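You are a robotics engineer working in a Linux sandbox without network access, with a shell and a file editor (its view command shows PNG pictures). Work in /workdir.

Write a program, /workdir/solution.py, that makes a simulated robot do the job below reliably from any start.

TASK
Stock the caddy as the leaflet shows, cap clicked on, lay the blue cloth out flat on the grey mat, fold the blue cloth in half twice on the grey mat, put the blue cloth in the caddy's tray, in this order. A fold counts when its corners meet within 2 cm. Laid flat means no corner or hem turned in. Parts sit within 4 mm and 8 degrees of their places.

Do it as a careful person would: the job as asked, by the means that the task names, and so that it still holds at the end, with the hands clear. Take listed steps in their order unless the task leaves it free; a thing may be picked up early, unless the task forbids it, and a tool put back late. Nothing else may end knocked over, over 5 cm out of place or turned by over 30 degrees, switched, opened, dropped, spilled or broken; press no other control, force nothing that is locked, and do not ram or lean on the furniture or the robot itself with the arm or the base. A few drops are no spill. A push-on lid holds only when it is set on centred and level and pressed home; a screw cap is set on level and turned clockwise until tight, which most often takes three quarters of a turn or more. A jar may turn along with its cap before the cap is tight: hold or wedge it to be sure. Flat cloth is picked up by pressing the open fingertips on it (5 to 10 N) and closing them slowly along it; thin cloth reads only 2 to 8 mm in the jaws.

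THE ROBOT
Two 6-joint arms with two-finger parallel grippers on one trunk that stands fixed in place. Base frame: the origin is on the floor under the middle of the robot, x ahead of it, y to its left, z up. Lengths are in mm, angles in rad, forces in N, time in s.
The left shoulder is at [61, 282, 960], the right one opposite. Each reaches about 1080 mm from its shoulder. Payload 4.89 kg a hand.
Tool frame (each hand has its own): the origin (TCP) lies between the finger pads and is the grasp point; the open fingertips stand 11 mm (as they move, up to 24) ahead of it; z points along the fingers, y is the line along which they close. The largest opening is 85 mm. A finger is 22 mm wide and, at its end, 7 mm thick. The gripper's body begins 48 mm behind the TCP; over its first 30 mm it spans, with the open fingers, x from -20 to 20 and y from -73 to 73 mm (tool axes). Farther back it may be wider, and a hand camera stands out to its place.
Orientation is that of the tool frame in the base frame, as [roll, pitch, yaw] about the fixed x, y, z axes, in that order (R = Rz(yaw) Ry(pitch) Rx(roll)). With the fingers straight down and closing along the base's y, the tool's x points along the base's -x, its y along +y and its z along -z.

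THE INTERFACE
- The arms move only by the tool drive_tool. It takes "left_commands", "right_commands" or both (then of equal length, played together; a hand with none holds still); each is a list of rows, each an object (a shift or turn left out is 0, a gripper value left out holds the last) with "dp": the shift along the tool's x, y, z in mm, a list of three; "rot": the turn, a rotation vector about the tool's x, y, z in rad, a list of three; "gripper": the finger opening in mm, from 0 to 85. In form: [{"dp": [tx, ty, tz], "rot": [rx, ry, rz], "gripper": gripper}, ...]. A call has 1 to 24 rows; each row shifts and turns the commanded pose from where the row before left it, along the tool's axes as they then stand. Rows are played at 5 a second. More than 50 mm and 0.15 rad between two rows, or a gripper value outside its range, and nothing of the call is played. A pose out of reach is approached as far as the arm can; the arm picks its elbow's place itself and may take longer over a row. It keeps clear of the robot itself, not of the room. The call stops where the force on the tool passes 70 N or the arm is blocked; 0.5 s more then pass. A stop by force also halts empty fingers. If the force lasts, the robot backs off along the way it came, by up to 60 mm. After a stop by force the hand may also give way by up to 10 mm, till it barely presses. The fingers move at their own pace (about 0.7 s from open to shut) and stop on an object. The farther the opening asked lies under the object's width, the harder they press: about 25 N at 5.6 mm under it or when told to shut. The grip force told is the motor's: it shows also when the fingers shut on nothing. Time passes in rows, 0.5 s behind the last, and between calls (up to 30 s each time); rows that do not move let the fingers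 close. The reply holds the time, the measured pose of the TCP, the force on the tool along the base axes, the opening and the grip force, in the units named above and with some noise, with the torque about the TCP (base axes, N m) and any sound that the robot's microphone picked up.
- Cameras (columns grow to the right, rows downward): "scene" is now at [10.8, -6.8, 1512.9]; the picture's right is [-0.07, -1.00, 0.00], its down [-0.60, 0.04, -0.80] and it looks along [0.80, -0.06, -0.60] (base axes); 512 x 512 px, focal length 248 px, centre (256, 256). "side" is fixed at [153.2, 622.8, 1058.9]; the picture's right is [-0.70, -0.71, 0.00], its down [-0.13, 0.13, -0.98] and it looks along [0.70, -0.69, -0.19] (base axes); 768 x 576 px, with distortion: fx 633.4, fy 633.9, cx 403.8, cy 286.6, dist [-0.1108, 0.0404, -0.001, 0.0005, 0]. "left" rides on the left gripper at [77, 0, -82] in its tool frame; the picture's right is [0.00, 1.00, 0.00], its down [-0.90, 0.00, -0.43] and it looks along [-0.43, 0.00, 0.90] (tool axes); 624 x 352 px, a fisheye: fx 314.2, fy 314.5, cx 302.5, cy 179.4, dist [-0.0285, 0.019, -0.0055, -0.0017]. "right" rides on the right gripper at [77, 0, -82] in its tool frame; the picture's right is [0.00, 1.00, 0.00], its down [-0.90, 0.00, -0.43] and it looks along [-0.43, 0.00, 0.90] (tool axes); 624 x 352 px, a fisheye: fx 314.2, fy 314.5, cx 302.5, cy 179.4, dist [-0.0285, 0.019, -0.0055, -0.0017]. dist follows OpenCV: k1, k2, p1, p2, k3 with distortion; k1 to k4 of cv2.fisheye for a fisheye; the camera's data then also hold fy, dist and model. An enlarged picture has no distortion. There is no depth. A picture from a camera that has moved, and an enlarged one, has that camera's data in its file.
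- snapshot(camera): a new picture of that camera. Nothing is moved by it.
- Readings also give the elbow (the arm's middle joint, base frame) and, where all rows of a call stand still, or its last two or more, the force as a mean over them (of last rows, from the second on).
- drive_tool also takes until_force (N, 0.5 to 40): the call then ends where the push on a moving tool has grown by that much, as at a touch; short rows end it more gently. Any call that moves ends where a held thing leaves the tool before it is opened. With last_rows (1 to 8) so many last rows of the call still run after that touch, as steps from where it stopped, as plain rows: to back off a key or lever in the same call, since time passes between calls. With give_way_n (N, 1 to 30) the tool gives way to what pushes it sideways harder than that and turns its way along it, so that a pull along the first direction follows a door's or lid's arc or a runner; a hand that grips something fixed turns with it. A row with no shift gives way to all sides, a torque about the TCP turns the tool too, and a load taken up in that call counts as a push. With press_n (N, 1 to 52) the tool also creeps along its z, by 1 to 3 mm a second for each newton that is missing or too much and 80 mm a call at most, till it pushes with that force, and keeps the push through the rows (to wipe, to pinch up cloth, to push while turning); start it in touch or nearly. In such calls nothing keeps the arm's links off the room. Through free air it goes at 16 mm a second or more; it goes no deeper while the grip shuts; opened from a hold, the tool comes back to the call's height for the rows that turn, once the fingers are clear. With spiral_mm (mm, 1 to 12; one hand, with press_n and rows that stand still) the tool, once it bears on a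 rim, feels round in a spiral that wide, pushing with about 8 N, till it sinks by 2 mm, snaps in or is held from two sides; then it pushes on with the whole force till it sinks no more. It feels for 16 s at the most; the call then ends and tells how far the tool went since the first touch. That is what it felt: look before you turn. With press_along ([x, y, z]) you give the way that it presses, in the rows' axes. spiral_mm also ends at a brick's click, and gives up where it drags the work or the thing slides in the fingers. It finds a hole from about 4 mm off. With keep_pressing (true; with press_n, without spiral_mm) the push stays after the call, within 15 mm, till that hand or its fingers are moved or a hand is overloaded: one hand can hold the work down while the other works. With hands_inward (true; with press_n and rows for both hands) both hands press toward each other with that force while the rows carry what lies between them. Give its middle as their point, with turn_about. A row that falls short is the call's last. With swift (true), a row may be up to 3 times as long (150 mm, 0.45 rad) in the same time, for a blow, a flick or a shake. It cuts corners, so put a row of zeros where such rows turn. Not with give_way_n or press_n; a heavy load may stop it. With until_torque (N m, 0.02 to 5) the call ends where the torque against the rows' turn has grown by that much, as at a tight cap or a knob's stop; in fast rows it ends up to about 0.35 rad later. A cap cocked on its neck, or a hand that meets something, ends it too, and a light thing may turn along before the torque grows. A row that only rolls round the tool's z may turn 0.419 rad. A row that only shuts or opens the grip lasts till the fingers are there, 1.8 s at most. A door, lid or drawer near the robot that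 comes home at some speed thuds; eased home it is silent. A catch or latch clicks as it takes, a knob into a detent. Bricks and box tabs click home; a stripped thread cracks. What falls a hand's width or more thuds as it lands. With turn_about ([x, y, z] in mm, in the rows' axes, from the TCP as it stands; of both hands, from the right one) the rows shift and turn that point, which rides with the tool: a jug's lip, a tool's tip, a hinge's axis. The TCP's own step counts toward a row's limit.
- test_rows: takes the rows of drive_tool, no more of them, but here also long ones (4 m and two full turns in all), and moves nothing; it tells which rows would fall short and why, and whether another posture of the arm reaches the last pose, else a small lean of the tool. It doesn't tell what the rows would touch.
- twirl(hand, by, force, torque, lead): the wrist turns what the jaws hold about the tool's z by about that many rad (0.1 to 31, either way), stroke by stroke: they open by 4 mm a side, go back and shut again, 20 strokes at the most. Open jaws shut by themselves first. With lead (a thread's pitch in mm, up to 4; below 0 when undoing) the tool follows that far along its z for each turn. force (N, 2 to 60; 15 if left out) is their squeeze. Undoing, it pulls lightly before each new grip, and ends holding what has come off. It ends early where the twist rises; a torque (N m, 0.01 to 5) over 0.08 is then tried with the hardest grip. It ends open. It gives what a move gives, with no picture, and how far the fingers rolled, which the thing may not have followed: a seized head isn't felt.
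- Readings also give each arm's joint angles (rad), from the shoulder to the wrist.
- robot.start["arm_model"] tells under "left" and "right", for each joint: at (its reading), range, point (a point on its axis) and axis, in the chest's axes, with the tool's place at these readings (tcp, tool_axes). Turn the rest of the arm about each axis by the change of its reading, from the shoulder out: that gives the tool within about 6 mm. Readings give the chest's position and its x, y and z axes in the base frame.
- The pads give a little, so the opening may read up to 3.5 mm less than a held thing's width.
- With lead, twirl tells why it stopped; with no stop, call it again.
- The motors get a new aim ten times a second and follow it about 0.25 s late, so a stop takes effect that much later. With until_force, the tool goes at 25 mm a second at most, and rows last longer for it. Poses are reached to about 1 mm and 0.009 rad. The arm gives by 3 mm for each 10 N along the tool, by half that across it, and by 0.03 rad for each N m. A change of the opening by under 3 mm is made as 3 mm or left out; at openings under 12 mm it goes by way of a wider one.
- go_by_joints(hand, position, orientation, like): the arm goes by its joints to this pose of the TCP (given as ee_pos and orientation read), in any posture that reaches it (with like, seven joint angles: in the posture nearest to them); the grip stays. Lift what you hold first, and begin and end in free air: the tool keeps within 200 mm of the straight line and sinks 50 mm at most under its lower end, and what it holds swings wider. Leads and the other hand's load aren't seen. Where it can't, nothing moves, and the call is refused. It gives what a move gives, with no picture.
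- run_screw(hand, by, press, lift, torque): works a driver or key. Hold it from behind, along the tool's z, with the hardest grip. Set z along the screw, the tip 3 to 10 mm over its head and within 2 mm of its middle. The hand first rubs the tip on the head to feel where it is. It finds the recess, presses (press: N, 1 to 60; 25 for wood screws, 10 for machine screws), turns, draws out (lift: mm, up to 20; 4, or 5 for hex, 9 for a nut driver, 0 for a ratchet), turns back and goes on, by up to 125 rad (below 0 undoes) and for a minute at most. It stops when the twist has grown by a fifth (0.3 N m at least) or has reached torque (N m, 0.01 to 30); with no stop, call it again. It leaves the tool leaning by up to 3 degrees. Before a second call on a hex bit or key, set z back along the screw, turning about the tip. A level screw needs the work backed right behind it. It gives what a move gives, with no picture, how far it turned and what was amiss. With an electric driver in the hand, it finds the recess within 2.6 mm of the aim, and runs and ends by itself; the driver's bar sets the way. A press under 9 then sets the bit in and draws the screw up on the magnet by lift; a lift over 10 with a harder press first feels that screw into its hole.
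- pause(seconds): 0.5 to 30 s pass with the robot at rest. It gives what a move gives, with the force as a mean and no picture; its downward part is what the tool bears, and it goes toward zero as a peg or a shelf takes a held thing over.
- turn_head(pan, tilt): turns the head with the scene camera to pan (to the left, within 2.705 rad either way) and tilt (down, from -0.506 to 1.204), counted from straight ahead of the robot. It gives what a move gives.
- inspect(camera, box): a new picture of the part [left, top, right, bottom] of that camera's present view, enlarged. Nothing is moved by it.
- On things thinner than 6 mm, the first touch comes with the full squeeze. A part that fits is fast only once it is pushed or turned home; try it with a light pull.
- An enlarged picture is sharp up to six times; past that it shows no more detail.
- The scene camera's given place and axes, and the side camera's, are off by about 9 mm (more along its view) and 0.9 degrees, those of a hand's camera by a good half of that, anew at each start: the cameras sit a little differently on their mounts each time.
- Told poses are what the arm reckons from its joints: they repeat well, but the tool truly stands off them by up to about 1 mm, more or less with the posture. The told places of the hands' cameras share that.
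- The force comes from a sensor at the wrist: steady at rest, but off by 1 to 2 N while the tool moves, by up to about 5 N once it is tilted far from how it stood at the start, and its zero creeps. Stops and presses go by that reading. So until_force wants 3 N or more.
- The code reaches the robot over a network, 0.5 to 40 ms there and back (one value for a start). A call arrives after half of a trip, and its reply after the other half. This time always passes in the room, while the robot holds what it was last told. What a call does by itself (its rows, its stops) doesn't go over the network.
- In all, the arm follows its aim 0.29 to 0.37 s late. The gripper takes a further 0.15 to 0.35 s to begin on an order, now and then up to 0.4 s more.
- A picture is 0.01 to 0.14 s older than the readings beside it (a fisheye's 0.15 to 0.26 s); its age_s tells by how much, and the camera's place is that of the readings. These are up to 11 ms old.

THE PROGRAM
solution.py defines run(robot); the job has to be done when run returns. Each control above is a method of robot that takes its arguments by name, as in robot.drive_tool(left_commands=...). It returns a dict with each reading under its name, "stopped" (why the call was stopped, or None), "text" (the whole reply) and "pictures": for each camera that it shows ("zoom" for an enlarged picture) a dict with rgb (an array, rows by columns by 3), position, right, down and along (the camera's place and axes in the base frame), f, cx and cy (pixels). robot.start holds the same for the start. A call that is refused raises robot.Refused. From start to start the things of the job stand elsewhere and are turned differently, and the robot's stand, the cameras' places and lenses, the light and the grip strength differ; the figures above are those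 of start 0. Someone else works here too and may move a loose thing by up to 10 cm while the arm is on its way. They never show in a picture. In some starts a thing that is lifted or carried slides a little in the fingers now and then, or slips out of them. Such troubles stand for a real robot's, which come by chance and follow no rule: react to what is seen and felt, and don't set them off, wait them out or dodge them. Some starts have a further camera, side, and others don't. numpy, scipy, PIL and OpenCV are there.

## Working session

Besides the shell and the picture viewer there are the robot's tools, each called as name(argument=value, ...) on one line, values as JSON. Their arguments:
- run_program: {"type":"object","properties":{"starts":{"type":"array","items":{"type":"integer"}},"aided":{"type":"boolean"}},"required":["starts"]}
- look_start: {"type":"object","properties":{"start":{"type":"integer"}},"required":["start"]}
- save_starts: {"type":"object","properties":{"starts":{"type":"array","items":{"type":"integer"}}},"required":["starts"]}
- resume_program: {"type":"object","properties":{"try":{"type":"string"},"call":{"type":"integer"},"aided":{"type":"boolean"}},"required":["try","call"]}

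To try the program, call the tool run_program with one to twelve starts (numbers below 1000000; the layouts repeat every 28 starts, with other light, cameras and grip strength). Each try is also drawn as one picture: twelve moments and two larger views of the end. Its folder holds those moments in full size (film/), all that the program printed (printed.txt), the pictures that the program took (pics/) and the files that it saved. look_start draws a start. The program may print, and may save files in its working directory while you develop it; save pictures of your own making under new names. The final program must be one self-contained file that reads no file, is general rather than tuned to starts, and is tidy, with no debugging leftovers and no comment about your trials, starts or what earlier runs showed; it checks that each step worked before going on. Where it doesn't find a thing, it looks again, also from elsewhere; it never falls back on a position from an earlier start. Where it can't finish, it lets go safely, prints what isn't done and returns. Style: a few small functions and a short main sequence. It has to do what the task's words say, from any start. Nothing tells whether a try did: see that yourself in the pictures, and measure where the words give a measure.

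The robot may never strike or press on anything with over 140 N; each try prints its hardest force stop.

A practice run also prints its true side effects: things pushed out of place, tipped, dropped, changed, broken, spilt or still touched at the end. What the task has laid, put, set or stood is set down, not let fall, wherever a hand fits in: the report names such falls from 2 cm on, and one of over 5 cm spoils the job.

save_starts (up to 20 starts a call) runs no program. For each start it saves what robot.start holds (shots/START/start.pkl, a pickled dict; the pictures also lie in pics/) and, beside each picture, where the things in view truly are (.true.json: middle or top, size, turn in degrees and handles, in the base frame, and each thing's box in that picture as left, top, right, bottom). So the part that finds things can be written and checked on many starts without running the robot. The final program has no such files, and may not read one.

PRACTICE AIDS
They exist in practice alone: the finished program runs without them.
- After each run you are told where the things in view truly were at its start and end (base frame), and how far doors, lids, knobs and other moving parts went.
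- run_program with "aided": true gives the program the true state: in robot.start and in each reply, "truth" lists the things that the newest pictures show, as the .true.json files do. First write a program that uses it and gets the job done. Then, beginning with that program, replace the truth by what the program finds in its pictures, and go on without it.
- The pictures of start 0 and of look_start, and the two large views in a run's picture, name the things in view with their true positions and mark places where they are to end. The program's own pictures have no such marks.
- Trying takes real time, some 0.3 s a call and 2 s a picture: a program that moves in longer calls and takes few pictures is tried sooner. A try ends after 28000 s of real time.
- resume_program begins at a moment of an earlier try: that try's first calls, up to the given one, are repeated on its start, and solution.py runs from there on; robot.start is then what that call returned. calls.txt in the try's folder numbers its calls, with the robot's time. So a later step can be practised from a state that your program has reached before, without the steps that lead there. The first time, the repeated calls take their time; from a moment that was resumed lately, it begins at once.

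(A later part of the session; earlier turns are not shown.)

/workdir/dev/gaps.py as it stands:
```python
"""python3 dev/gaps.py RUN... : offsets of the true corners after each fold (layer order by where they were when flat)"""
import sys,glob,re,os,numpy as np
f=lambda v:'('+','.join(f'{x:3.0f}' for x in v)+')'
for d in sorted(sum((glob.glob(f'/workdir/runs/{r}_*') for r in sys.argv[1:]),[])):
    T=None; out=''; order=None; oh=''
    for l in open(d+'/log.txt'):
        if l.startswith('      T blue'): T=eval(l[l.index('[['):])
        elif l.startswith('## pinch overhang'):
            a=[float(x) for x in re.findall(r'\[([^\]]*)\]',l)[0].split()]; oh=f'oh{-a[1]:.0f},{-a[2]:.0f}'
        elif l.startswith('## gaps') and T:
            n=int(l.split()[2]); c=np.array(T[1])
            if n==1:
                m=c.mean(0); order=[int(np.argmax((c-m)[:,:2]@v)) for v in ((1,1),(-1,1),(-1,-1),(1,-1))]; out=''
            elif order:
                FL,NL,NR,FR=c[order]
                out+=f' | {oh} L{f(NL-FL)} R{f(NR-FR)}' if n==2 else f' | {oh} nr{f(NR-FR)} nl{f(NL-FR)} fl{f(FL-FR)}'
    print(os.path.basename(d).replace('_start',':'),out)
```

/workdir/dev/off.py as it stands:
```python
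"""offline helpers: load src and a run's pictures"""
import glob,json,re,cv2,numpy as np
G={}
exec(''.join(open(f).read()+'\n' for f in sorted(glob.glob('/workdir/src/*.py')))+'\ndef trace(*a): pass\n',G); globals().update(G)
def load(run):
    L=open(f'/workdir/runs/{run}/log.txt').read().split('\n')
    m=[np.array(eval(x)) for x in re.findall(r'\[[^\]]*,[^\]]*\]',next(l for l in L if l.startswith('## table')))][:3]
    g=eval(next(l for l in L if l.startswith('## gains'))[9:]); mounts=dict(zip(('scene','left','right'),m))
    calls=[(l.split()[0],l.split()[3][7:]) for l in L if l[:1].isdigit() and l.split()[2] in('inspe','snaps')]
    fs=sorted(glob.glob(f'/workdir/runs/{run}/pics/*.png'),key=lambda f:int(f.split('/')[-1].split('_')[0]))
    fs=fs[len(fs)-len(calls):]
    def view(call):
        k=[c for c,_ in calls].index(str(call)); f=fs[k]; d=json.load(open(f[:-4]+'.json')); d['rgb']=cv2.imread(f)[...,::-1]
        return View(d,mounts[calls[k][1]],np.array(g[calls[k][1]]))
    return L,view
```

run_program(starts=[1014,1020,1021,1022,1023,1024,1025,1026,1027,1028,1029,1035], aided=true)

```text
start 1014: the program ran to its end; ended at 855 s after 446 calls; force stops 0; side effects: none; picture: runs/093_start1014/film.png
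truly, at the start (base frame, mm): screen cleaner middle [945.0, 303.0, 786.0], turned -123.0 degrees; dust blower middle [941.0, 228.0, 796.0], turned -82.0 degrees; lens brush middle [830.0, 167.0, 787.0], turned -58.0 degrees; swab tube middle [824.0, 351.0, 781.0], turned -59.0 degrees; sprayer cap middle [848.0, 224.0, 753.0], turned -79.0 degrees; blue cloth middle [756.0, 256.0, 757.0], its own corners [[801.0, 354.0, 741.0], [755.0, 279.0, 741.0], [644.0, 172.0, 741.0], [820.0, 243.0, 741.0]], 21% lying open; grey mat top [825.0, -50.0, 740.0], turned -90.0 degrees; caddy's tray top [775.0, -372.0, 744.0], turned -90.0 degrees; screen care caddy middle [800.0, -372.0, 753.0], turned -90.0 degrees
truly, at the end (base frame, mm): screen cleaner middle [907.0, -290.0, 790.0], turned -152.0 degrees; dust blower middle [908.0, -352.0, 800.0], turned -80.0 degrees; lens brush middle [907.0, -409.0, 791.0], turned -58.0 degrees; swab tube middle [907.0, -458.0, 785.0], turned -58.0 degrees; sprayer cap middle [907.0, -290.0, 829.0], turned -78.0 degrees; blue cloth middle [772.0, -374.0, 748.0], its own corners [[851.0, -312.0, 745.0], [841.0, -302.0, 754.0], [839.0, -297.0, 749.0], [837.0, -301.0, 747.0]], 26% lying open; grey mat top [825.0, -50.0, 740.0], turned -90.0 degrees; caddy's tray top [774.0, -372.0, 744.0], turned -90.0 degrees; screen care caddy middle [799.0, -372.0, 753.0], turned -90.0 degrees

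start 1020: the program ran to its end; ended at 818 s after 433 calls; force stops 0; side effects: none; picture: runs/093_start1020/film.png
truly, at the start (base frame, mm): screen cleaner middle [1013.0, 310.0, 786.0], turned -97.0 degrees; dust blower middle [940.0, 214.0, 796.0], turned -97.0 degrees; lens brush middle [869.0, 226.0, 787.0], turned -82.0 degrees; swab tube middle [901.0, 284.0, 781.0], turned -70.0 degrees; sprayer cap middle [840.0, 173.0, 753.0], turned -73.0 degrees; blue cloth middle [756.0, 256.0, 757.0], its own corners [[801.0, 354.0, 741.0], [755.0, 279.0, 741.0], [644.0, 172.0, 741.0], [820.0, 243.0, 741.0]], 21% lying open; grey mat top [825.0, -50.0, 740.0], turned -90.0 degrees; caddy's tray top [775.0, -372.0, 744.0], turned -90.0 degrees; screen care caddy middle [800.0, -372.0, 753.0], turned -90.0 degrees
truly, at the end (base frame, mm): screen cleaner middle [906.0, -290.0, 790.0], turned -97.0 degrees; dust blower middle [909.0, -352.0, 800.0], turned -98.0 degrees; lens brush middle [908.0, -409.0, 791.0], turned -81.0 degrees; swab tube middle [908.0, -457.0, 785.0], turned -70.0 degrees; sprayer cap middle [906.0, -290.0, 829.0], turned -73.0 degrees; blue cloth middle [774.0, -372.0, 748.0], its own corners [[847.0, -306.0, 745.0], [843.0, -300.0, 755.0], [843.0, -296.0, 745.0], [839.0, -298.0, 745.0]], 25% lying open; grey mat top [825.0, -50.0, 740.0], turned -90.0 degrees; caddy's tray top [774.0, -372.0, 744.0], turned -90.0 degrees; screen care caddy middle [799.0, -372.0, 753.0], turned -90.0 degrees

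start 1021: the program ran to its end; ended at 812 s after 434 calls; force stops 0; side effects: none; picture: runs/093_start1021/film.png
truly, at the start (base frame, mm): screen cleaner middle [916.0, 299.0, 786.0], turned -79.0 degrees; dust blower middle [863.0, 237.0, 796.0], turned -76.0 degrees; lens brush middle [950.0, 206.0, 787.0], turned -115.0 degrees; swab tube middle [980.0, 343.0, 781.0], turned -63.0 degrees; sprayer cap middle [819.0, 174.0, 753.0], turned -65.0 degrees; blue cloth middle [756.0, 256.0, 757.0], its own corners [[801.0, 354.0, 741.0], [755.0, 279.0, 741.0], [644.0, 172.0, 741.0], [820.0, 243.0, 741.0]], 21% lying open; grey mat top [825.0, -50.0, 740.0], turned -90.0 degrees; caddy's tray top [775.0, -372.0, 744.0], turned -90.0 degrees; screen care caddy middle [800.0, -372.0, 753.0], turned -90.0 degrees
truly, at the end (base frame, mm): screen cleaner middle [910.0, -290.0, 790.0], turned -79.0 degrees; dust blower middle [909.0, -352.0, 800.0], turned -75.0 degrees; lens brush middle [910.0, -409.0, 791.0], turned -115.0 degrees; swab tube middle [909.0, -459.0, 785.0], turned -63.0 degrees; sprayer cap middle [910.0, -290.0, 829.0], turned -61.0 degrees; blue cloth middle [776.0, -379.0, 748.0], its own corners [[847.0, -310.0, 745.0], [844.0, -308.0, 756.0], [843.0, -303.0, 749.0], [841.0, -303.0, 746.0]], 26% lying open; grey mat top [825.0, -50.0, 740.0], turned -90.0 degrees; caddy's tray top [775.0, -372.0, 744.0], turned -90.0 degrees; screen care caddy middle [800.0, -372.0, 753.0], turned -90.0 degrees

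start 1022: the program ran to its end; ended at 817 s after 431 calls; force stops 0; side effects: none; picture: runs/093_start1022/film.png
truly, at the start (base frame, mm): screen cleaner middle [869.0, 309.0, 786.0], turned -97.0 degrees; dust blower middle [936.0, 276.0, 796.0], turned -93.0 degrees; lens brush middle [999.0, 180.0, 787.0], turned -64.0 degrees; swab tube middle [906.0, 386.0, 781.0], turned -90.0 degrees; sprayer cap middle [836.0, 210.0, 753.0], turned -71.0 degrees; blue cloth middle [756.0, 256.0, 757.0], its own corners [[801.0, 354.0, 741.0], [755.0, 279.0, 741.0], [644.0, 172.0, 741.0], [820.0, 243.0, 741.0]], 21% lying open; grey mat top [825.0, -50.0, 740.0], turned -90.0 degrees; caddy's tray top [775.0, -372.0, 744.0], turned -90.0 degrees; screen care caddy middle [800.0, -372.0, 753.0], turned -90.0 degrees
truly, at the end (base frame, mm): screen cleaner middle [907.0, -290.0, 790.0], turned -97.0 degrees; dust blower middle [908.0, -353.0, 800.0], turned -93.0 degrees; lens brush middle [907.0, -409.0, 791.0], turned -64.0 degrees; swab tube middle [907.0, -459.0, 785.0], turned -89.0 degrees; sprayer cap middle [907.0, -290.0, 829.0], turned -72.0 degrees; blue cloth middle [772.0, -376.0, 749.0], its own corners [[845.0, -310.0, 745.0], [844.0, -304.0, 754.0], [843.0, -302.0, 748.0], [838.0, -304.0, 746.0]], 25% lying open; grey mat top [825.0, -50.0, 740.0], turned -90.0 degrees; caddy's tray top [774.0, -372.0, 744.0], turned -90.0 degrees; screen care caddy middle [799.0, -372.0, 753.0], turned -90.0 degrees

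start 1023: the program ran to its end; ended at 826 s after 425 calls; force stops 0; side effects: none; picture: runs/093_start1023/film.png
truly, at the start (base frame, mm): screen cleaner middle [866.0, 301.0, 786.0], turned -108.0 degrees; dust blower middle [1015.0, 248.0, 796.0], turned -104.0 degrees; lens brush middle [935.0, 163.0, 787.0], turned -90.0 degrees; swab tube middle [852.0, 244.0, 781.0], turned -81.0 degrees; sprayer cap middle [862.0, 166.0, 753.0], turned -72.0 degrees; blue cloth middle [756.0, 256.0, 757.0], its own corners [[801.0, 354.0, 741.0], [755.0, 279.0, 741.0], [644.0, 172.0, 741.0], [820.0, 243.0, 741.0]], 21% lying open; grey mat top [825.0, -50.0, 740.0], turned -90.0 degrees; caddy's tray top [775.0, -372.0, 744.0], turned -90.0 degrees; screen care caddy middle [800.0, -372.0, 753.0], turned -90.0 degrees
truly, at the end (base frame, mm): screen cleaner middle [907.0, -290.0, 790.0], turned -107.0 degrees; dust blower middle [909.0, -351.0, 800.0], turned -103.0 degrees; lens brush middle [908.0, -409.0, 791.0], turned -90.0 degrees; swab tube middle [908.0, -458.0, 785.0], turned -80.0 degrees; sprayer cap middle [907.0, -290.0, 829.0], turned -72.0 degrees; blue cloth middle [772.0, -376.0, 748.0], its own corners [[845.0, -308.0, 745.0], [839.0, -305.0, 753.0], [839.0, -299.0, 750.0], [840.0, -302.0, 746.0]], 26% lying open; grey mat top [825.0, -50.0, 740.0], turned -90.0 degrees; caddy's tray top [774.0, -372.0, 744.0], turned -90.0 degrees; screen care caddy middle [799.0, -372.0, 753.0], turned -90.0 degrees

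start 1024: the program ran to its end; ended at 845 s after 432 calls; force stops 0; side effects: none; picture: runs/093_start1024/film.png
truly, at the start (base frame, mm): screen cleaner middle [837.0, 293.0, 786.0], turned -98.0 degrees; dust blower middle [898.0, 281.0, 796.0], turned -104.0 degrees; lens brush middle [944.0, 192.0, 787.0], turned -86.0 degrees; swab tube middle [871.0, 369.0, 781.0], turned -53.0 degrees; sprayer cap middle [862.0, 179.0, 753.0], turned -121.0 degrees; blue cloth middle [756.0, 256.0, 757.0], its own corners [[801.0, 354.0, 741.0], [755.0, 279.0, 741.0], [644.0, 172.0, 741.0], [820.0, 243.0, 741.0]], 21% lying open; grey mat top [825.0, -50.0, 740.0], turned -90.0 degrees; caddy's tray top [775.0, -372.0, 744.0], turned -90.0 degrees; screen care caddy middle [800.0, -372.0, 753.0], turned -90.0 degrees
truly, at the end (base frame, mm): screen cleaner middle [907.0, -290.0, 790.0], turned -98.0 degrees; dust blower middle [907.0, -352.0, 800.0], turned -105.0 degrees; lens brush middle [907.0, -409.0, 791.0], turned -86.0 degrees; swab tube middle [907.0, -458.0, 785.0], turned -53.0 degrees; sprayer cap middle [907.0, -290.0, 829.0], turned -121.0 degrees; blue cloth middle [776.0, -375.0, 748.0], its own corners [[849.0, -312.0, 745.0], [846.0, -304.0, 755.0], [847.0, -300.0, 745.0], [843.0, -303.0, 745.0]], 26% lying open; grey mat top [825.0, -50.0, 740.0], turned -90.0 degrees; caddy's tray top [774.0, -372.0, 744.0], turned -90.0 degrees; screen care caddy middle [799.0, -372.0, 753.0], turned -90.0 degrees

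start 1025: the program ran to its end; ended at 848 s after 437 calls; force stops 0; side effects: none; picture: runs/093_start1025/film.png
truly, at the start (base frame, mm): screen cleaner middle [840.0, 335.0, 786.0], turned -57.0 degrees; dust blower middle [1006.0, 187.0, 796.0], turned -88.0 degrees; lens brush middle [917.0, 214.0, 787.0], turned -105.0 degrees; swab tube middle [864.0, 236.0, 781.0], turned -101.0 degrees; sprayer cap middle [919.0, 164.0, 753.0], turned -65.0 degrees; blue cloth middle [756.0, 256.0, 757.0], its own corners [[801.0, 354.0, 741.0], [755.0, 279.0, 741.0], [644.0, 172.0, 741.0], [820.0, 243.0, 741.0]], 21% lying open; grey mat top [825.0, -50.0, 740.0], turned -90.0 degrees; caddy's tray top [775.0, -372.0, 744.0], turned -90.0 degrees; screen care caddy middle [800.0, -372.0, 753.0], turned -90.0 degrees
truly, at the end (base frame, mm): screen cleaner middle [909.0, -292.0, 790.0], turned -57.0 degrees; dust blower middle [910.0, -353.0, 800.0], turned -88.0 degrees; lens brush middle [909.0, -408.0, 791.0], turned -106.0 degrees; swab tube middle [908.0, -459.0, 785.0], turned -101.0 degrees; sprayer cap middle [909.0, -292.0, 829.0], turned -64.0 degrees; blue cloth middle [776.0, -374.0, 749.0], its own corners [[855.0, -315.0, 745.0], [844.0, -303.0, 754.0], [847.0, -300.0, 748.0], [843.0, -302.0, 745.0]], 26% lying open; grey mat top [825.0, -50.0, 740.0], turned -90.0 degrees; caddy's tray top [775.0, -372.0, 744.0], turned -90.0 degrees; screen care caddy middle [800.0, -372.0, 753.0], turned -90.0 degrees

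start 1026: the program ran to its end; ended at 817 s after 432 calls; force stops 0; side effects: none; picture: runs/093_start1026/film.png
truly, at the start (base frame, mm): screen cleaner middle [859.0, 222.0, 786.0], turned -96.0 degrees; dust blower middle [921.0, 229.0, 796.0], turned -101.0 degrees; lens brush middle [947.0, 171.0, 787.0], turned -90.0 degrees; swab tube middle [908.0, 359.0, 781.0], turned -111.0 degrees; sprayer cap middle [907.0, 167.0, 753.0], turned -87.0 degrees; blue cloth middle [756.0, 256.0, 757.0], its own corners [[801.0, 354.0, 741.0], [755.0, 279.0, 741.0], [644.0, 172.0, 741.0], [820.0, 243.0, 741.0]], 21% lying open; grey mat top [825.0, -50.0, 740.0], turned -90.0 degrees; caddy's tray top [775.0, -372.0, 744.0], turned -90.0 degrees; screen care caddy middle [800.0, -372.0, 753.0], turned -90.0 degrees
truly, at the end (base frame, mm): screen cleaner middle [909.0, -290.0, 790.0], turned -96.0 degrees; dust blower middle [910.0, -352.0, 800.0], turned -101.0 degrees; lens brush middle [909.0, -409.0, 791.0], turned -89.0 degrees; swab tube middle [909.0, -459.0, 785.0], turned -111.0 degrees; sprayer cap middle [909.0, -290.0, 829.0], turned -102.0 degrees; blue cloth middle [774.0, -374.0, 748.0], its own corners [[847.0, -307.0, 745.0], [844.0, -303.0, 753.0], [844.0, -299.0, 753.0], [843.0, -302.0, 746.0]], 25% lying open; grey mat top [825.0, -50.0, 740.0], turned -90.0 degrees; caddy's tray top [775.0, -372.0, 744.0], turned -90.0 degrees; screen care caddy middle [800.0, -372.0, 753.0], turned -90.0 degrees

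start 1027: the program ran to its end; ended at 841 s after 434 calls; force stops 0; side effects: none; picture: runs/093_start1027/film.png
truly, at the start (base frame, mm): screen cleaner middle [900.0, 294.0, 786.0], turned -76.0 degrees; dust blower middle [889.0, 230.0, 796.0], turned -88.0 degrees; lens brush middle [943.0, 202.0, 787.0], turned -98.0 degrees; swab tube middle [1033.0, 336.0, 781.0], turned -85.0 degrees; sprayer cap middle [810.0, 174.0, 753.0], turned -78.0 degrees; blue cloth middle [756.0, 257.0, 757.0], its own corners [[800.0, 354.0, 741.0], [754.0, 279.0, 741.0], [644.0, 172.0, 741.0], [820.0, 243.0, 741.0]], 21% lying open; grey mat top [825.0, -50.0, 740.0], turned -90.0 degrees; caddy's tray top [775.0, -372.0, 744.0], turned -90.0 degrees
truly, at the end (base frame, mm): screen cleaner middle [907.0, -289.0, 790.0], turned -77.0 degrees; dust blower middle [909.0, -352.0, 800.0], turned -88.0 degrees; lens brush middle [909.0, -408.0, 791.0], turned -99.0 degrees; swab tube middle [909.0, -458.0, 785.0], turned -85.0 degrees; sprayer cap middle [907.0, -289.0, 829.0], turned -78.0 degrees; blue cloth middle [772.0, -376.0, 748.0], its own corners [[843.0, -305.0, 745.0], [838.0, -304.0, 753.0], [839.0, -299.0, 749.0], [838.0, -300.0, 745.0]], 26% lying open; grey mat top [825.0, -50.0, 740.0], turned -90.0 degrees; caddy's tray top [775.0, -372.0, 744.0], turned -90.0 degrees; screen care caddy middle [800.0, -372.0, 753.0], turned -90.0 degrees

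start 1028: the program ran to its end; ended at 816 s after 435 calls; force stops 0; side effects: none; picture: runs/093_start1028/film.png
truly, at the start (base frame, mm): screen cleaner middle [811.0, 163.0, 786.0], turned -76.0 degrees; dust blower middle [876.0, 276.0, 796.0], turned -93.0 degrees; lens brush middle [917.0, 212.0, 787.0], turned -68.0 degrees; swab tube middle [969.0, 244.0, 781.0], turned -89.0 degrees; sprayer cap middle [874.0, 203.0, 753.0], turned -75.0 degrees; blue cloth middle [756.0, 256.0, 757.0], its own corners [[801.0, 354.0, 741.0], [755.0, 279.0, 741.0], [644.0, 172.0, 741.0], [820.0, 243.0, 741.0]], 21% lying open; grey mat top [825.0, -50.0, 740.0], turned -90.0 degrees; caddy's tray top [775.0, -372.0, 744.0], turned -90.0 degrees; screen care caddy middle [800.0, -372.0, 753.0], turned -90.0 degrees
truly, at the end (base frame, mm): screen cleaner middle [906.0, -290.0, 790.0], turned -77.0 degrees; dust blower middle [908.0, -353.0, 800.0], turned -94.0 degrees; lens brush middle [906.0, -409.0, 791.0], turned -69.0 degrees; swab tube middle [906.0, -458.0, 785.0], turned -89.0 degrees; sprayer cap middle [906.0, -290.0, 829.0], turned -76.0 degrees; blue cloth middle [774.0, -377.0, 748.0], its own corners [[847.0, -314.0, 745.0], [845.0, -307.0, 756.0], [845.0, -302.0, 745.0], [841.0, -306.0, 745.0]], 25% lying open; grey mat top [825.0, -50.0, 740.0], turned -90.0 degrees; caddy's tray top [773.0, -372.0, 744.0], turned -90.0 degrees; screen care caddy middle [798.0, -372.0, 753.0], turned -90.0 degrees

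start 1029: the program ran to its end; ended at 842 s after 441 calls; force stops 0; side effects: none; picture: runs/093_start1029/film.png
truly, at the start (base frame, mm): screen cleaner middle [865.0, 265.0, 786.0], turned -121.0 degrees; dust blower middle [964.0, 250.0, 796.0], turned -74.0 degrees; lens brush middle [921.0, 162.0, 787.0], turned -79.0 degrees; swab tube middle [950.0, 346.0, 781.0], turned -96.0 degrees; sprayer cap middle [880.0, 183.0, 753.0], turned -98.0 degrees; blue cloth middle [756.0, 256.0, 757.0], its own corners [[801.0, 354.0, 741.0], [755.0, 279.0, 741.0], [644.0, 172.0, 741.0], [820.0, 243.0, 741.0]], 21% lying open; grey mat top [825.0, -50.0, 740.0], turned -90.0 degrees; caddy's tray top [775.0, -372.0, 744.0], turned -90.0 degrees; screen care caddy middle [800.0, -372.0, 753.0], turned -90.0 degrees
truly, at the end (base frame, mm): screen cleaner middle [908.0, -290.0, 790.0], turned -124.0 degrees; dust blower middle [909.0, -353.0, 800.0], turned -135.0 degrees; lens brush middle [909.0, -410.0, 791.0], turned -79.0 degrees; swab tube middle [908.0, -459.0, 785.0], turned -96.0 degrees; sprayer cap middle [908.0, -290.0, 829.0], turned -99.0 degrees; blue cloth middle [775.0, -378.0, 748.0], its own corners [[854.0, -315.0, 745.0], [841.0, -304.0, 754.0], [842.0, -301.0, 751.0], [842.0, -305.0, 749.0]], 26% lying open; grey mat top [825.0, -50.0, 740.0], turned -90.0 degrees; caddy's tray top [775.0, -372.0, 744.0], turned -90.0 degrees; screen care caddy middle [800.0, -372.0, 753.0], turned -90.0 degrees

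start 1035: the program ran to its end; ended at 1644 s after 825 calls; force stops 0; side effects: none; picture: runs/093_start1035/film.png
truly, at the start (base frame, mm): screen cleaner middle [833.0, 202.0, 786.0], turned -88.0 degrees; dust blower middle [902.0, 281.0, 796.0], turned -96.0 degrees; lens brush middle [956.0, 180.0, 787.0], turned -123.0 degrees; swab tube middle [836.0, 261.0, 781.0], turned -74.0 degrees; sprayer cap middle [885.0, 198.0, 753.0], turned -108.0 degrees; blue cloth middle [756.0, 257.0, 757.0], its own corners [[800.0, 354.0, 741.0], [754.0, 279.0, 741.0], [644.0, 172.0, 741.0], [820.0, 243.0, 741.0]], 21% lying open; grey mat top [825.0, -50.0, 740.0], turned -90.0 degrees; caddy's tray top [775.0, -372.0, 744.0], turned -90.0 degrees
truly, at the end (base frame, mm): screen cleaner middle [911.0, -290.0, 790.0], turned -88.0 degrees; dust blower middle [910.0, -353.0, 800.0], turned -96.0 degrees; lens brush middle [910.0, -409.0, 791.0], turned -123.0 degrees; swab tube middle [910.0, -458.0, 785.0], turned -74.0 degrees; sprayer cap middle [911.0, -290.0, 829.0], turned -107.0 degrees; blue cloth middle [771.0, -378.0, 749.0], its own corners [[839.0, -293.0, 745.0], [842.0, -313.0, 752.0], [834.0, -314.0, 753.0], [838.0, -305.0, 748.0]], 28% lying open; grey mat top [825.0, -50.0, 740.0], turned -90.0 degrees; caddy's tray top [776.0, -372.0, 744.0], turned -90.0 degrees; screen care caddy middle [801.0, -372.0, 753.0], turned -90.0 degrees
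```

```bash
cd /workdir; python3 dev/sum.py 093; python3 dev/gaps.py 093; grep -n "^## \(state\|gaps\|pinch\|hem\|stretch\)\|T blue\|left the" runs/093_start1035/log.txt | grep -v "T blue" | cut -c1-200
```

```text
1014 rounds 2 slips 0 1:6/1.0 2:5/11 4:3/8 4:5/20 tilt [0, 0, 0, 0, 0]
1020 rounds 2 slips 0 1:4/1.0 2:5/14 4:4/13 4:5/12 tilt [0, 0, 0, 0, 0]
1021 rounds 2 slips 0 1:4/0.98 2:5/5 4:4/11 4:6/12 tilt [0, 0, 0, 0, 0]
1022 rounds 2 slips 0 1:5/0.99 2:5/6 4:5/6 4:8/11 tilt [0, 0, 0, 0, 0]
1023 rounds 2 slips 0 1:4/0.98 2:5/5 4:4/11 4:6/12 tilt [0, 0, 0, 0, 0]
1024 rounds 2 slips 0 1:4/1.0 2:5/14 4:4/10 4:5/13 tilt [0, 0, 0, 0, 0]
1025 rounds 2 slips 0 1:3/0.98 2:5/7 4:4/12 4:5/19 tilt [0, 0, 0, 0, 0]
1026 rounds 2 slips 0 1:3/0.99 2:4/4 4:4/9 4:5/12 tilt [0, 0, 0, 0, 0]
1027 rounds 2 slips 0 1:4/0.99 2:4/7 4:4/12 4:6/9 tilt [0, 0, 0, 0, 0]
1028 rounds 2 slips 0 1:4/1.0 2:4/15 4:4/11 4:6/13 tilt [0, 0, 0, 0, 0]
1029 rounds 2 slips 1 1:4/0.99 2:4/10 4:5/10 4:5/19 tilt [0, 0, 0, 0, 0]
1035 rounds 11 slips 0 1:11/0.99 1:10/0.99 1:9/1.0 1:4/1.0 2:5/14 4:8/21 4:17/31 1:6/0.99 2:5/13 4:9/29 4:11/23 tilt [0, 0, 0, 0, 0]
093:1014  | oh25,24 L( -5, -2, 10) R(  2, -4,  4) | oh22,24 nr(  4,  1,  1) nl(  4,  1,  4) fl(  4,  5,  5) | oh12,25 nr( -2,  5, -5) nl( -4,  1, -7) fl( 10,-10, -9)
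093:1020  | oh27,22 L( -5, -3,  7) R( -5,  0, 13) | oh22,26 nr(  0,  2,  8) nl(  4,  0,  9) fl(  2,  4, 12) | oh15,28 nr(  0,  4,-10) nl( -4,  2,-10) fl(  4, -6,-10)
093:1021  | oh27,24 L( -1, -5,  2) R(  0, -3,  4) | oh22,22 nr(  3,  1,  1) nl(  6,  0,  5) fl(  8,  1,  7) | oh14,23 nr( -1,  5, -7) nl( -3,  5,-10) fl(  3, -2,-11)
093:1022  | oh26,23 L( -2, -4,  4) R(  0, -1,  6) | oh23,27 nr(  0,  1,  3) nl(  3, -2,  4) fl(  2,  1,  6) | oh12,28 nr( -1,  2, -6) nl( -6,  0, -8) fl(  1, -6, -9)
093:1023  | oh26,26 L( -3, -2,  3) R(  3, -3,  2) | oh21,25 nr(  3,  3,  2) nl(  5,  4,  4) fl(  3,  8,  7) | oh15,27 nr(  0,  6, -3) nl(  1,  3, -7) fl(  6, -3, -8)
093:1024  | oh26,25 L( -3, -3,  4) R( -6,  1, 13) | oh23,28 nr(  1,  1,  8) nl(  2, -1,  9) fl(  0,  2, 10) | oh15,30 nr(  1,  4,-10) nl( -3,  1,-10) fl(  3, -8,-10)
093:1025  | oh25,21 L( -4,  0,  4) R(  4, -3,  5) | oh19,23 nr(  3,  3,  5) nl(  5,  4,  7) fl(  2,  9,  8) | oh14,23 nr(  3,  3, -6) nl( -1,  1, -9) fl( 11,-12, -9)
093:1026  | oh24,24 L(  0, -2,  4) R(  4, -1,  1) | oh19,26 nr(  2,  3,  1) nl(  5,  2,  5) fl(  4,  3,  7) | oh13,24 nr(  0,  4,  0) nl( -1,  1, -7) fl(  3, -4, -8)
093:1027  | oh24,25 L(  1, -6,  1) R(  4, -1,  6) | oh20,30 nr(  2,  4,  2) nl(  6,  4,  5) fl(  7,  6,  7) | oh12,24 nr(  1,  5, -4) nl(  0,  4, -8) fl(  5, -1, -8)
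093:1028  | oh25,25 L( -3,  0,  5) R( -7,  0, 13) | oh23,29 nr(  1,  0, 10) nl(  2, -2, 10) fl(  0,  3, 11) | oh13,30 nr(  0,  5,-11) nl( -4,  1,-11) fl(  2, -7,-11)
093:1029  | oh25,23 L( -3, -4,  9) R(  4, -3,  3) | oh24,26 nr(  3,  4,  2) nl(  4,  2,  3) fl(  4,  5,  8) | oh11,28 nr(  1,  3, -3) nl(  1, -1, -5) fl( 13,-11, -9)
093:1035  | oh24,23 L(  5,  2,  0) R( 11,  1,  7) | oh13,17 nr(  0, 12, -1) nl( 26, 11,  5) fl( 17,  4,  3) | oh22,12 nr(  8,  1, -1) nl(  5, 21, -8) fl(  4,  9, -5)
452:## state 0.227 [123.31 103.73 250.37 150.74] [31.89  8.48 17.02 22.95]
468:## pinch {'left': (2.1, 35.0), 'right': (2.1, 35.1)}
475:## stretch 179.367 267.000
492:## state 0.942 [290.86 296.66 285.91 281.78] [34.22  3.42 10.49 17.98]
494:## pinch overhang [270.58 -17.16  43.59 325.76] [290.02 296.65 286.58 281.92]
511:## pinch overhang [261.73 -33.   -23.74 277.65] [294.73 293.45 301.4  293.29]
519:## pinch {'left': (2.1, 34.9), 'right': (1.6, 34.7)}
537:## gaps 1 0.990 [293.3  295.75 294.6  291.6 ] [ 2.84 10.66  1.44  3.71]
555:## gaps 1 0.995 [293.94 295.44 293.4  294.66] [2.56 9.76 1.2  3.81]
558:## state 1.000 [299.98 295.37 292.86 294.3 ] [ 4.42 12.07  2.82  3.58]
560:## pinch overhang [321.94  22.1   14.92 307.69] [299.88 295.06 292.79 294.4 ]
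577:## pinch overhang [277.2  -26.53 -24.06 273.69] [303.79 295.65 297.82 295.53]
584:## pinch {'left': (1.6, 34.7), 'right': (2.1, 34.9)}
602:## gaps 1 1.002 [294.15 297.84 296.22 294.18] [9.23 3.   3.75 1.92]
621:## gaps 1 1.007 [296.08 296.06 295.86 295.99] [2.22 2.27 3.82 2.2 ]
624:## pinch overhang [332.95  34.51  36.76 336.52] [298.44 297.01 299.75 297.02]
641:## pinch overhang [278.59 -22.03 -25.69 279.81] [300.64 297.24 305.51 296.19]
648:## pinch {'left': (2.3, 34.9), 'right': (1.6, 35.0)}
662:## gaps 2 1.020 [294.95 152.11 302.76 144.77] [1.96 4.39 2.15 2.32]
665:## pinch overhang [280.6  293.04 132.97 141.43] [296.34 160.12 301.37 139.18]
683:## pinch overhang [282.06 -17.2  -24.21 287.68] [299.26 147.82 311.9  149.87]
690:## pinch {'left': (2.3, 34.1), 'right': (2.3, 34.4)}
704:## gaps 4 1.044 [156.09 148.66 146.04 154.52] [3.46 4.08 8.24 4.85]
709:## pinch overhang [307.38 144.08 158.38 298.38] [163.37 148.63 140.45 154.66]
726:## pinch overhang [133.97 -28.2  -10.81 136.96] [162.3  148.28 147.77 154.06]
733:## pinch {'right': (8.1, 26.5)}
738:## pinch overhang [131.83 -32.58 -19.48 132.22] [164.51 147.89 151.73 155.65]
745:## pinch {'right': (7.3, 34.9)}
751:## pinch overhang [127.97 -36.5  -23.49 128.64] [164.54 147.96 152.17 156.02]
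757:## pinch {'right': (7.5, 35.1)}
764:## pinch overhang [123.03 -42.79 -32.32 122.8 ] [165.87 146.44 155.24 156.29]
771:## pinch {'right': (8.1, 25.7)}
778:## pinch overhang [117.48 -46.87 -41.48 115.2 ] [164.36 145.01 156.93 155.55]
794:## pinch overhang [142.29 -13.3   -6.8  142.15] [155.64 149.65 148.95 155.01]
801:## pinch {'right': (7.3, 25.5)}
807:## pinch overhang [140.48 -14.32 -11.36 137.41] [154.8  150.33 148.83 154.54]
814:## pinch {'right': (3.6, 7.2)}
832:## gaps 4 1.116 [157.07 148.22 151.47 171.18] [13.28  2.76  3.64 10.78]
835:## state 0.277 [146.19 149.27 156.08 172.59] [9.73 4.06 9.21 7.14]
852:## pinch {'left': (2.3, 34.2), 'right': (7.3, 8.2)}
861:## stretch 96.304 267.000
878:## state 0.306 [141.25 161.11 176.34 204.78] [ 7.47 12.37 31.1  37.21]
879:## hem [ 749.15 -128.64] [676.18  81.25] 222.211 1.954 2.015 0.000 122.170 164.689
880:## hem [676.18  81.25] [ 749.15 -128.64] 222.211 2.015 1.954 -0.000 62.598 105.117
895:## pinch {'left': (5.7, 4.4), 'right': (2.9, 34.8)}
902:## stretch 96.256 267.000
919:## state 0.536 [304.93 163.97 288.71 155.07] [14.11  4.76  5.04  6.79]
920:## hem [ 644.19 -103.45] [923.56 -65.63] 281.915 1.774 2.014 0.000 6.178 26.273
921:## hem [923.56 -65.63] [ 644.19 -103.45] 281.915 2.014 1.774 0.000 159.168 179.263
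938:## pinch {'right': (5.7, 3.5), 'left': (8.8, 14.7)}
947:## stretch 266.656 267.000
964:## state 0.565 [278.3  260.56  90.33 330.12] [21.12 44.63 35.8  18.72]
970:## pinch give up []
976:## state 0.564 [281.78 263.02  84.23 331.32] [23.3  44.67 35.24 18.89]
992:## pinch {'left': (3.6, 4.8), 'right': (3.6, 5.2)}
995:## pinch give up ['left', 'right']
1010:## state 0.555 [235.07 256.76 124.86 323.43] [14.26 48.84 26.07  9.39]
1026:## pinch {'left': (2.9, 34.9), 'right': (1.6, 34.3)}
1033:## stretch 109.450 267.000
1050:## state 0.573 [272.46 219.97 289.54 141.93] [29.15 29.19 11.89  7.45]
1051:## hem [645.47 -99.81] [934.21 -57.52] 291.823 1.652 1.959 0.000 15.976 28.675
1052:## hem [645.47 -99.81] [740.54 123.12] 242.359 1.652 1.930 0.000 249.497 276.302
1053:## hem [934.21 -57.52] [645.47 -99.81] 291.823 1.959 1.652 0.000 207.358 220.057
1054:## hem [740.54 123.12] [645.47 -99.81] 242.359 1.930 1.652 0.000 57.620 84.425
1071:## pinch {'right': (2.1, 34.1), 'left': (2.1, 34.7)}
1080:## stretch 266.503 267.000
1097:## state 0.994 [291.24 295.91 296.19 293.33] [4.   4.93 3.24 6.08]
1099:## pinch overhang [338.8   48.39  44.96 342.  ] [290.45 295.6  297.14 293.21]
1117:## pinch overhang [276.81 -24.68 -22.92 275.79] [301.57 293.88 298.79 293.61]
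1124:## pinch {'left': (1.6, 35.5), 'right': (2.3, 10.0)}
1142:## gaps 1 0.999 [293.72 295.04 296.79 294.93] [2.4  5.95 3.   3.69]
1145:## pinch overhang [330.1   35.24  32.45 334.19] [294.86 296.17 301.74 294.86]
1162:## pinch overhang [276.56 -24.16 -22.84 282.15] [300.74 293.12 304.99 296.55]
1169:## pinch {'left': (2.1, 9.4), 'right': (1.6, 34.6)}
1183:## gaps 2 1.024 [298.29 148.8  299.85 149.17] [2.69 4.96 3.81 3.58]
1186:## pinch overhang [293.65 289.21 136.76 143.91] [297.85 152.46 299.67 149.78]
1204:## pinch overhang [286.93 -12.74 -17.41 288.87] [299.7  147.57 306.28 149.61]
1211:## pinch {'left': (2.3, 34.5), 'right': (2.9, 35.0)}
1225:## gaps 4 1.090 [160.2  155.94 156.53 143.54] [1.86 4.94 1.96 2.86]
1230:## pinch overhang [301.21 142.72 148.06 305.5 ] [158.59 156.44 157.64 142.86]
1247:## pinch overhang [140.29 -22.39 -12.06 142.2 ] [162.71 154.81 154.38 145.1 ]
1254:## pinch {'right': (3.9, 13.3)}
1273:## gaps 4 1.094 [144.07 159.2  152.6  163.14] [5.83 2.1  2.69 3.83]
```

```bash
cd /workdir; cat dev/states.py; python3 dev/states.py 093_start1035 gaps 0 12; grep -n "T blue" runs/093_start1035/log.txt | sed -n 1,200p | awk -F'T blue cloth' '{print $1 $2}' | awk -F: '($1>640 && $1<740) || $1>1160' | cut -c1-190
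```

```text
"""python3 dev/states.py RUN tag first last -> the pictures behind a run's trace lines"""
import sys; sys.path.insert(0,'/workdir/dev')
from off import *
L,view=load(sys.argv[1]); ims=[]; W,H=400,330
idx=[i for i,l in enumerate(L) if re.match('## ('+sys.argv[2]+')',l)][int(sys.argv[3]):int(sys.argv[4])]
for i in idx:
    call=next(x for x in L[i::-1] if x[:1].isdigit() and 'None' in x[:12]).split()[0]; v=view(call)
    im=np.nan_to_num(v.rgb).clip(0,255).astype(np.uint8)[...,::-1]
    b=cv2.morphologyEx((painted('blue',v.rgb)>.5).astype(np.uint8),cv2.MORPH_OPEN,np.ones((9,9)))
    n,lab,st,_=cv2.connectedComponentsWithStats(b); x,y,ww,hh,_=st[1+np.argmax(st[1:,4])]
    im=im[max(0,y-30):y+hh+30,max(0,x-30):x+ww+30]; s=min(W/im.shape[1],H/im.shape[0]); im=cv2.resize(im,None,fx=s,fy=s,interpolation=cv2.INTER_AREA)
    c=np.zeros((H,W,3),np.uint8); c[:im.shape[0],:im.shape[1]]=im[:H,:W]; cv2.putText(c,call+L[i][2:40],(5,15),0,0.5,(0,255,255),1); ims.append(c)
while len(ims)%4: ims.append(ims[0]*0)
cv2.imwrite('/tmp/a.png',np.vstack([np.hstack(ims[i:i+4]) for i in range(0,len(ims),4)]))
647:       [[734.0, -34.0, 742.0], [[587.0, 108.0, 750.0], [588.0, -178.0, 749.0], [880.0, -183.0, 750.0], [877.0, 109.0, 749.0]], 0.97, 751.0]
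650:       [[797.0, -35.0, 762.0], [[801.0, 105.0, 847.0], [802.0, -180.0, 845.0], [879.0, -183.0, 750.0], [878.0, 108.0, 749.0]], 0.5, 847.0]
652:       [[816.0, -35.0, 744.0], [[866.0, 104.0, 766.0], [869.0, -181.0, 764.0], [882.0, -181.0, 749.0], [878.0, 109.0, 750.0]], 0.46, 766.0]
654:       [[817.0, -35.0, 743.0], [[895.0, 107.0, 744.0], [892.0, -180.0, 747.0], [884.0, -182.0, 746.0], [881.0, 110.0, 745.0]], 0.5, 754.0]
656:       [[817.0, -35.0, 743.0], [[895.0, 107.0, 744.0], [891.0, -180.0, 746.0], [884.0, -182.0, 746.0], [881.0, 110.0, 745.0]], 0.5, 754.0]
674:       [[818.0, -35.0, 743.0], [[895.0, 106.0, 744.0], [891.0, -180.0, 746.0], [884.0, -182.0, 746.0], [881.0, 110.0, 745.0]], 0.5, 754.0]
676:       [[742.0, -40.0, 743.0], [[602.0, 38.0, 744.0], [885.0, 34.0, 746.0], [887.0, 26.0, 747.0], [598.0, 23.0, 745.0]], 0.5, 754.0]
678:       [[741.0, -40.0, 743.0], [[600.0, 38.0, 744.0], [884.0, 34.0, 746.0], [887.0, 26.0, 747.0], [596.0, 23.0, 744.0]], 0.5, 754.0]
689:       [[736.0, -42.0, 743.0], [[595.0, 36.0, 747.0], [882.0, 30.0, 746.0], [884.0, 22.0, 747.0], [591.0, 22.0, 748.0]], 0.52, 753.0]
692:       [[796.0, -43.0, 767.0], [[804.0, 35.0, 844.0], [881.0, 30.0, 746.0], [884.0, 22.0, 747.0], [804.0, 20.0, 849.0]], 0.27, 850.0]
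694:       [[819.0, -43.0, 747.0], [[871.0, 35.0, 763.0], [880.0, 31.0, 741.0], [882.0, 23.0, 741.0], [870.0, 20.0, 768.0]], 0.24, 782.0]
696:       [[829.0, -40.0, 746.0], [[908.0, 35.0, 748.0], [890.0, 31.0, 742.0], [892.0, 23.0, 743.0], [905.0, 19.0, 746.0]], 0.26, 782.0]
698:       [[828.0, -40.0, 746.0], [[908.0, 35.0, 748.0], [890.0, 31.0, 742.0], [892.0, 23.0, 743.0], [905.0, 19.0, 746.0]], 0.26, 782.0]
716:       [[828.0, -40.0, 746.0], [[908.0, 35.0, 748.0], [890.0, 31.0, 742.0], [892.0, 23.0, 743.0], [905.0, 19.0, 746.0]], 0.26, 779.0]
718:       [[829.0, -40.0, 745.0], [[908.0, 35.0, 747.0], [890.0, 31.0, 742.0], [892.0, 23.0, 743.0], [905.0, 19.0, 746.0]], 0.26, 779.0]
720:       [[662.0, -101.0, 745.0], [[738.0, -22.0, 747.0], [720.0, -27.0, 742.0], [722.0, -35.0, 743.0], [736.0, -39.0, 746.0]], 0.26, 773.0]
722:       [[661.0, -101.0, 745.0], [[738.0, -22.0, 748.0], [720.0, -27.0, 742.0], [723.0, -35.0, 743.0], [736.0, -39.0, 746.0]], 0.26, 772.0]
732:       [[657.0, -101.0, 745.0], [[734.0, -22.0, 748.0], [716.0, -27.0, 742.0], [719.0, -35.0, 743.0], [732.0, -39.0, 746.0]], 0.26, 771.0]
1168:       [[737.0, -34.0, 742.0], [[592.0, 110.0, 748.0], [590.0, -182.0, 749.0], [878.0, -179.0, 752.0], [884.0, 112.0, 747.0]], 0.99, 752.0]
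1171:       [[797.0, -34.0, 763.0], [[801.0, 114.0, 840.0], [805.0, -182.0, 844.0], [878.0, -179.0, 752.0], [884.0, 112.0, 747.0]], 0.52, 844.0]
1173:       [[820.0, -34.0, 744.0], [[866.0, 114.0, 761.0], [872.0, -182.0, 764.0], [881.0, -179.0, 750.0], [884.0, 113.0, 745.0]], 0.47, 766.0]
1175:       [[823.0, -35.0, 743.0], [[888.0, 115.0, 745.0], [901.0, -178.0, 757.0], [890.0, -179.0, 749.0], [883.0, 112.0, 745.0]], 0.51, 759.0]
1177:       [[823.0, -35.0, 743.0], [[888.0, 115.0, 745.0], [901.0, -178.0, 756.0], [890.0, -179.0, 749.0], [883.0, 113.0, 745.0]], 0.51, 759.0]
1195:       [[823.0, -35.0, 743.0], [[888.0, 115.0, 745.0], [901.0, -178.0, 756.0], [890.0, -179.0, 749.0], [883.0, 112.0, 745.0]], 0.51, 759.0]
1197:       [[743.0, -39.0, 743.0], [[596.0, 29.0, 744.0], [886.0, 35.0, 756.0], [887.0, 24.0, 749.0], [599.0, 25.0, 744.0]], 0.49, 758.0]
1199:       [[742.0, -39.0, 743.0], [[594.0, 30.0, 744.0], [886.0, 36.0, 756.0], [887.0, 24.0, 749.0], [597.0, 25.0, 744.0]], 0.5, 759.0]
1210:       [[736.0, -43.0, 744.0], [[589.0, 30.0, 750.0], [881.0, 29.0, 756.0], [883.0, 18.0, 749.0], [592.0, 24.0, 748.0]], 0.51, 759.0]
1213:       [[800.0, -42.0, 767.0], [[814.0, 32.0, 849.0], [882.0, 29.0, 756.0], [883.0, 18.0, 749.0], [813.0, 26.0, 848.0]], 0.27, 849.0]
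1215:       [[826.0, -42.0, 747.0], [[883.0, 32.0, 765.0], [883.0, 33.0, 740.0], [883.0, 21.0, 740.0], [882.0, 26.0, 764.0]], 0.25, 766.0]
1217:       [[825.0, -41.0, 746.0], [[910.0, 31.0, 746.0], [884.0, 32.0, 741.0], [884.0, 20.0, 742.0], [901.0, 24.0, 745.0]], 0.28, 764.0]
1219:       [[825.0, -42.0, 746.0], [[910.0, 31.0, 747.0], [884.0, 32.0, 741.0], [884.0, 20.0, 742.0], [901.0, 24.0, 745.0]], 0.27, 764.0]
1237:       [[825.0, -41.0, 746.0], [[910.0, 31.0, 747.0], [884.0, 32.0, 741.0], [884.0, 20.0, 742.0], [901.0, 24.0, 745.0]], 0.28, 763.0]
1239:       [[825.0, -42.0, 745.0], [[910.0, 30.0, 747.0], [884.0, 32.0, 741.0], [884.0, 20.0, 742.0], [900.0, 24.0, 745.0]], 0.28, 763.0]
1241:       [[664.0, -102.0, 745.0], [[748.0, -29.0, 747.0], [723.0, -28.0, 741.0], [723.0, -40.0, 742.0], [739.0, -35.0, 745.0]], 0.28, 761.0]
1243:       [[663.0, -102.0, 745.0], [[748.0, -29.0, 747.0], [723.0, -28.0, 741.0], [723.0, -40.0, 742.0], [739.0, -35.0, 745.0]], 0.28, 762.0]
1253:       [[660.0, -101.0, 745.0], [[745.0, -30.0, 747.0], [720.0, -29.0, 741.0], [720.0, -40.0, 742.0], [733.0, -35.0, 744.0]], 0.28, 763.0]
1256:       [[725.0, -142.0, 849.0], [[780.0, -128.0, 760.0], [773.0, -95.0, 786.0], [760.0, -87.0, 791.0], [780.0, -130.0, 772.0]], 0.07, 928.0]
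1258:       [[767.0, -183.0, 845.0], [[816.0, -212.0, 755.0], [833.0, -187.0, 781.0], [832.0, -175.0, 787.0], [813.0, -213.0, 767.0]], 0.07, 924.0]
1260:       [[768.0, -183.0, 845.0], [[816.0, -211.0, 755.0], [834.0, -186.0, 781.0], [832.0, -174.0, 787.0], [814.0, -213.0, 767.0]], 0.07, 924.0]
1263:       [[773.0, -364.0, 753.0], [[843.0, -283.0, 745.0], [845.0, -304.0, 752.0], [838.0, -304.0, 753.0], [842.0, -296.0, 748.0]], 0.24, 787.0]
1265:       [[772.0, -370.0, 751.0], [[841.0, -288.0, 745.0], [843.0, -308.0, 752.0], [836.0, -309.0, 753.0], [840.0, -300.0, 748.0]], 0.24, 782.0]
1267:       [[771.0, -378.0, 749.0], [[839.0, -293.0, 745.0], [842.0, -313.0, 752.0], [834.0, -314.0, 753.0], [838.0, -305.0, 748.0]], 0.28, 771.0]
```

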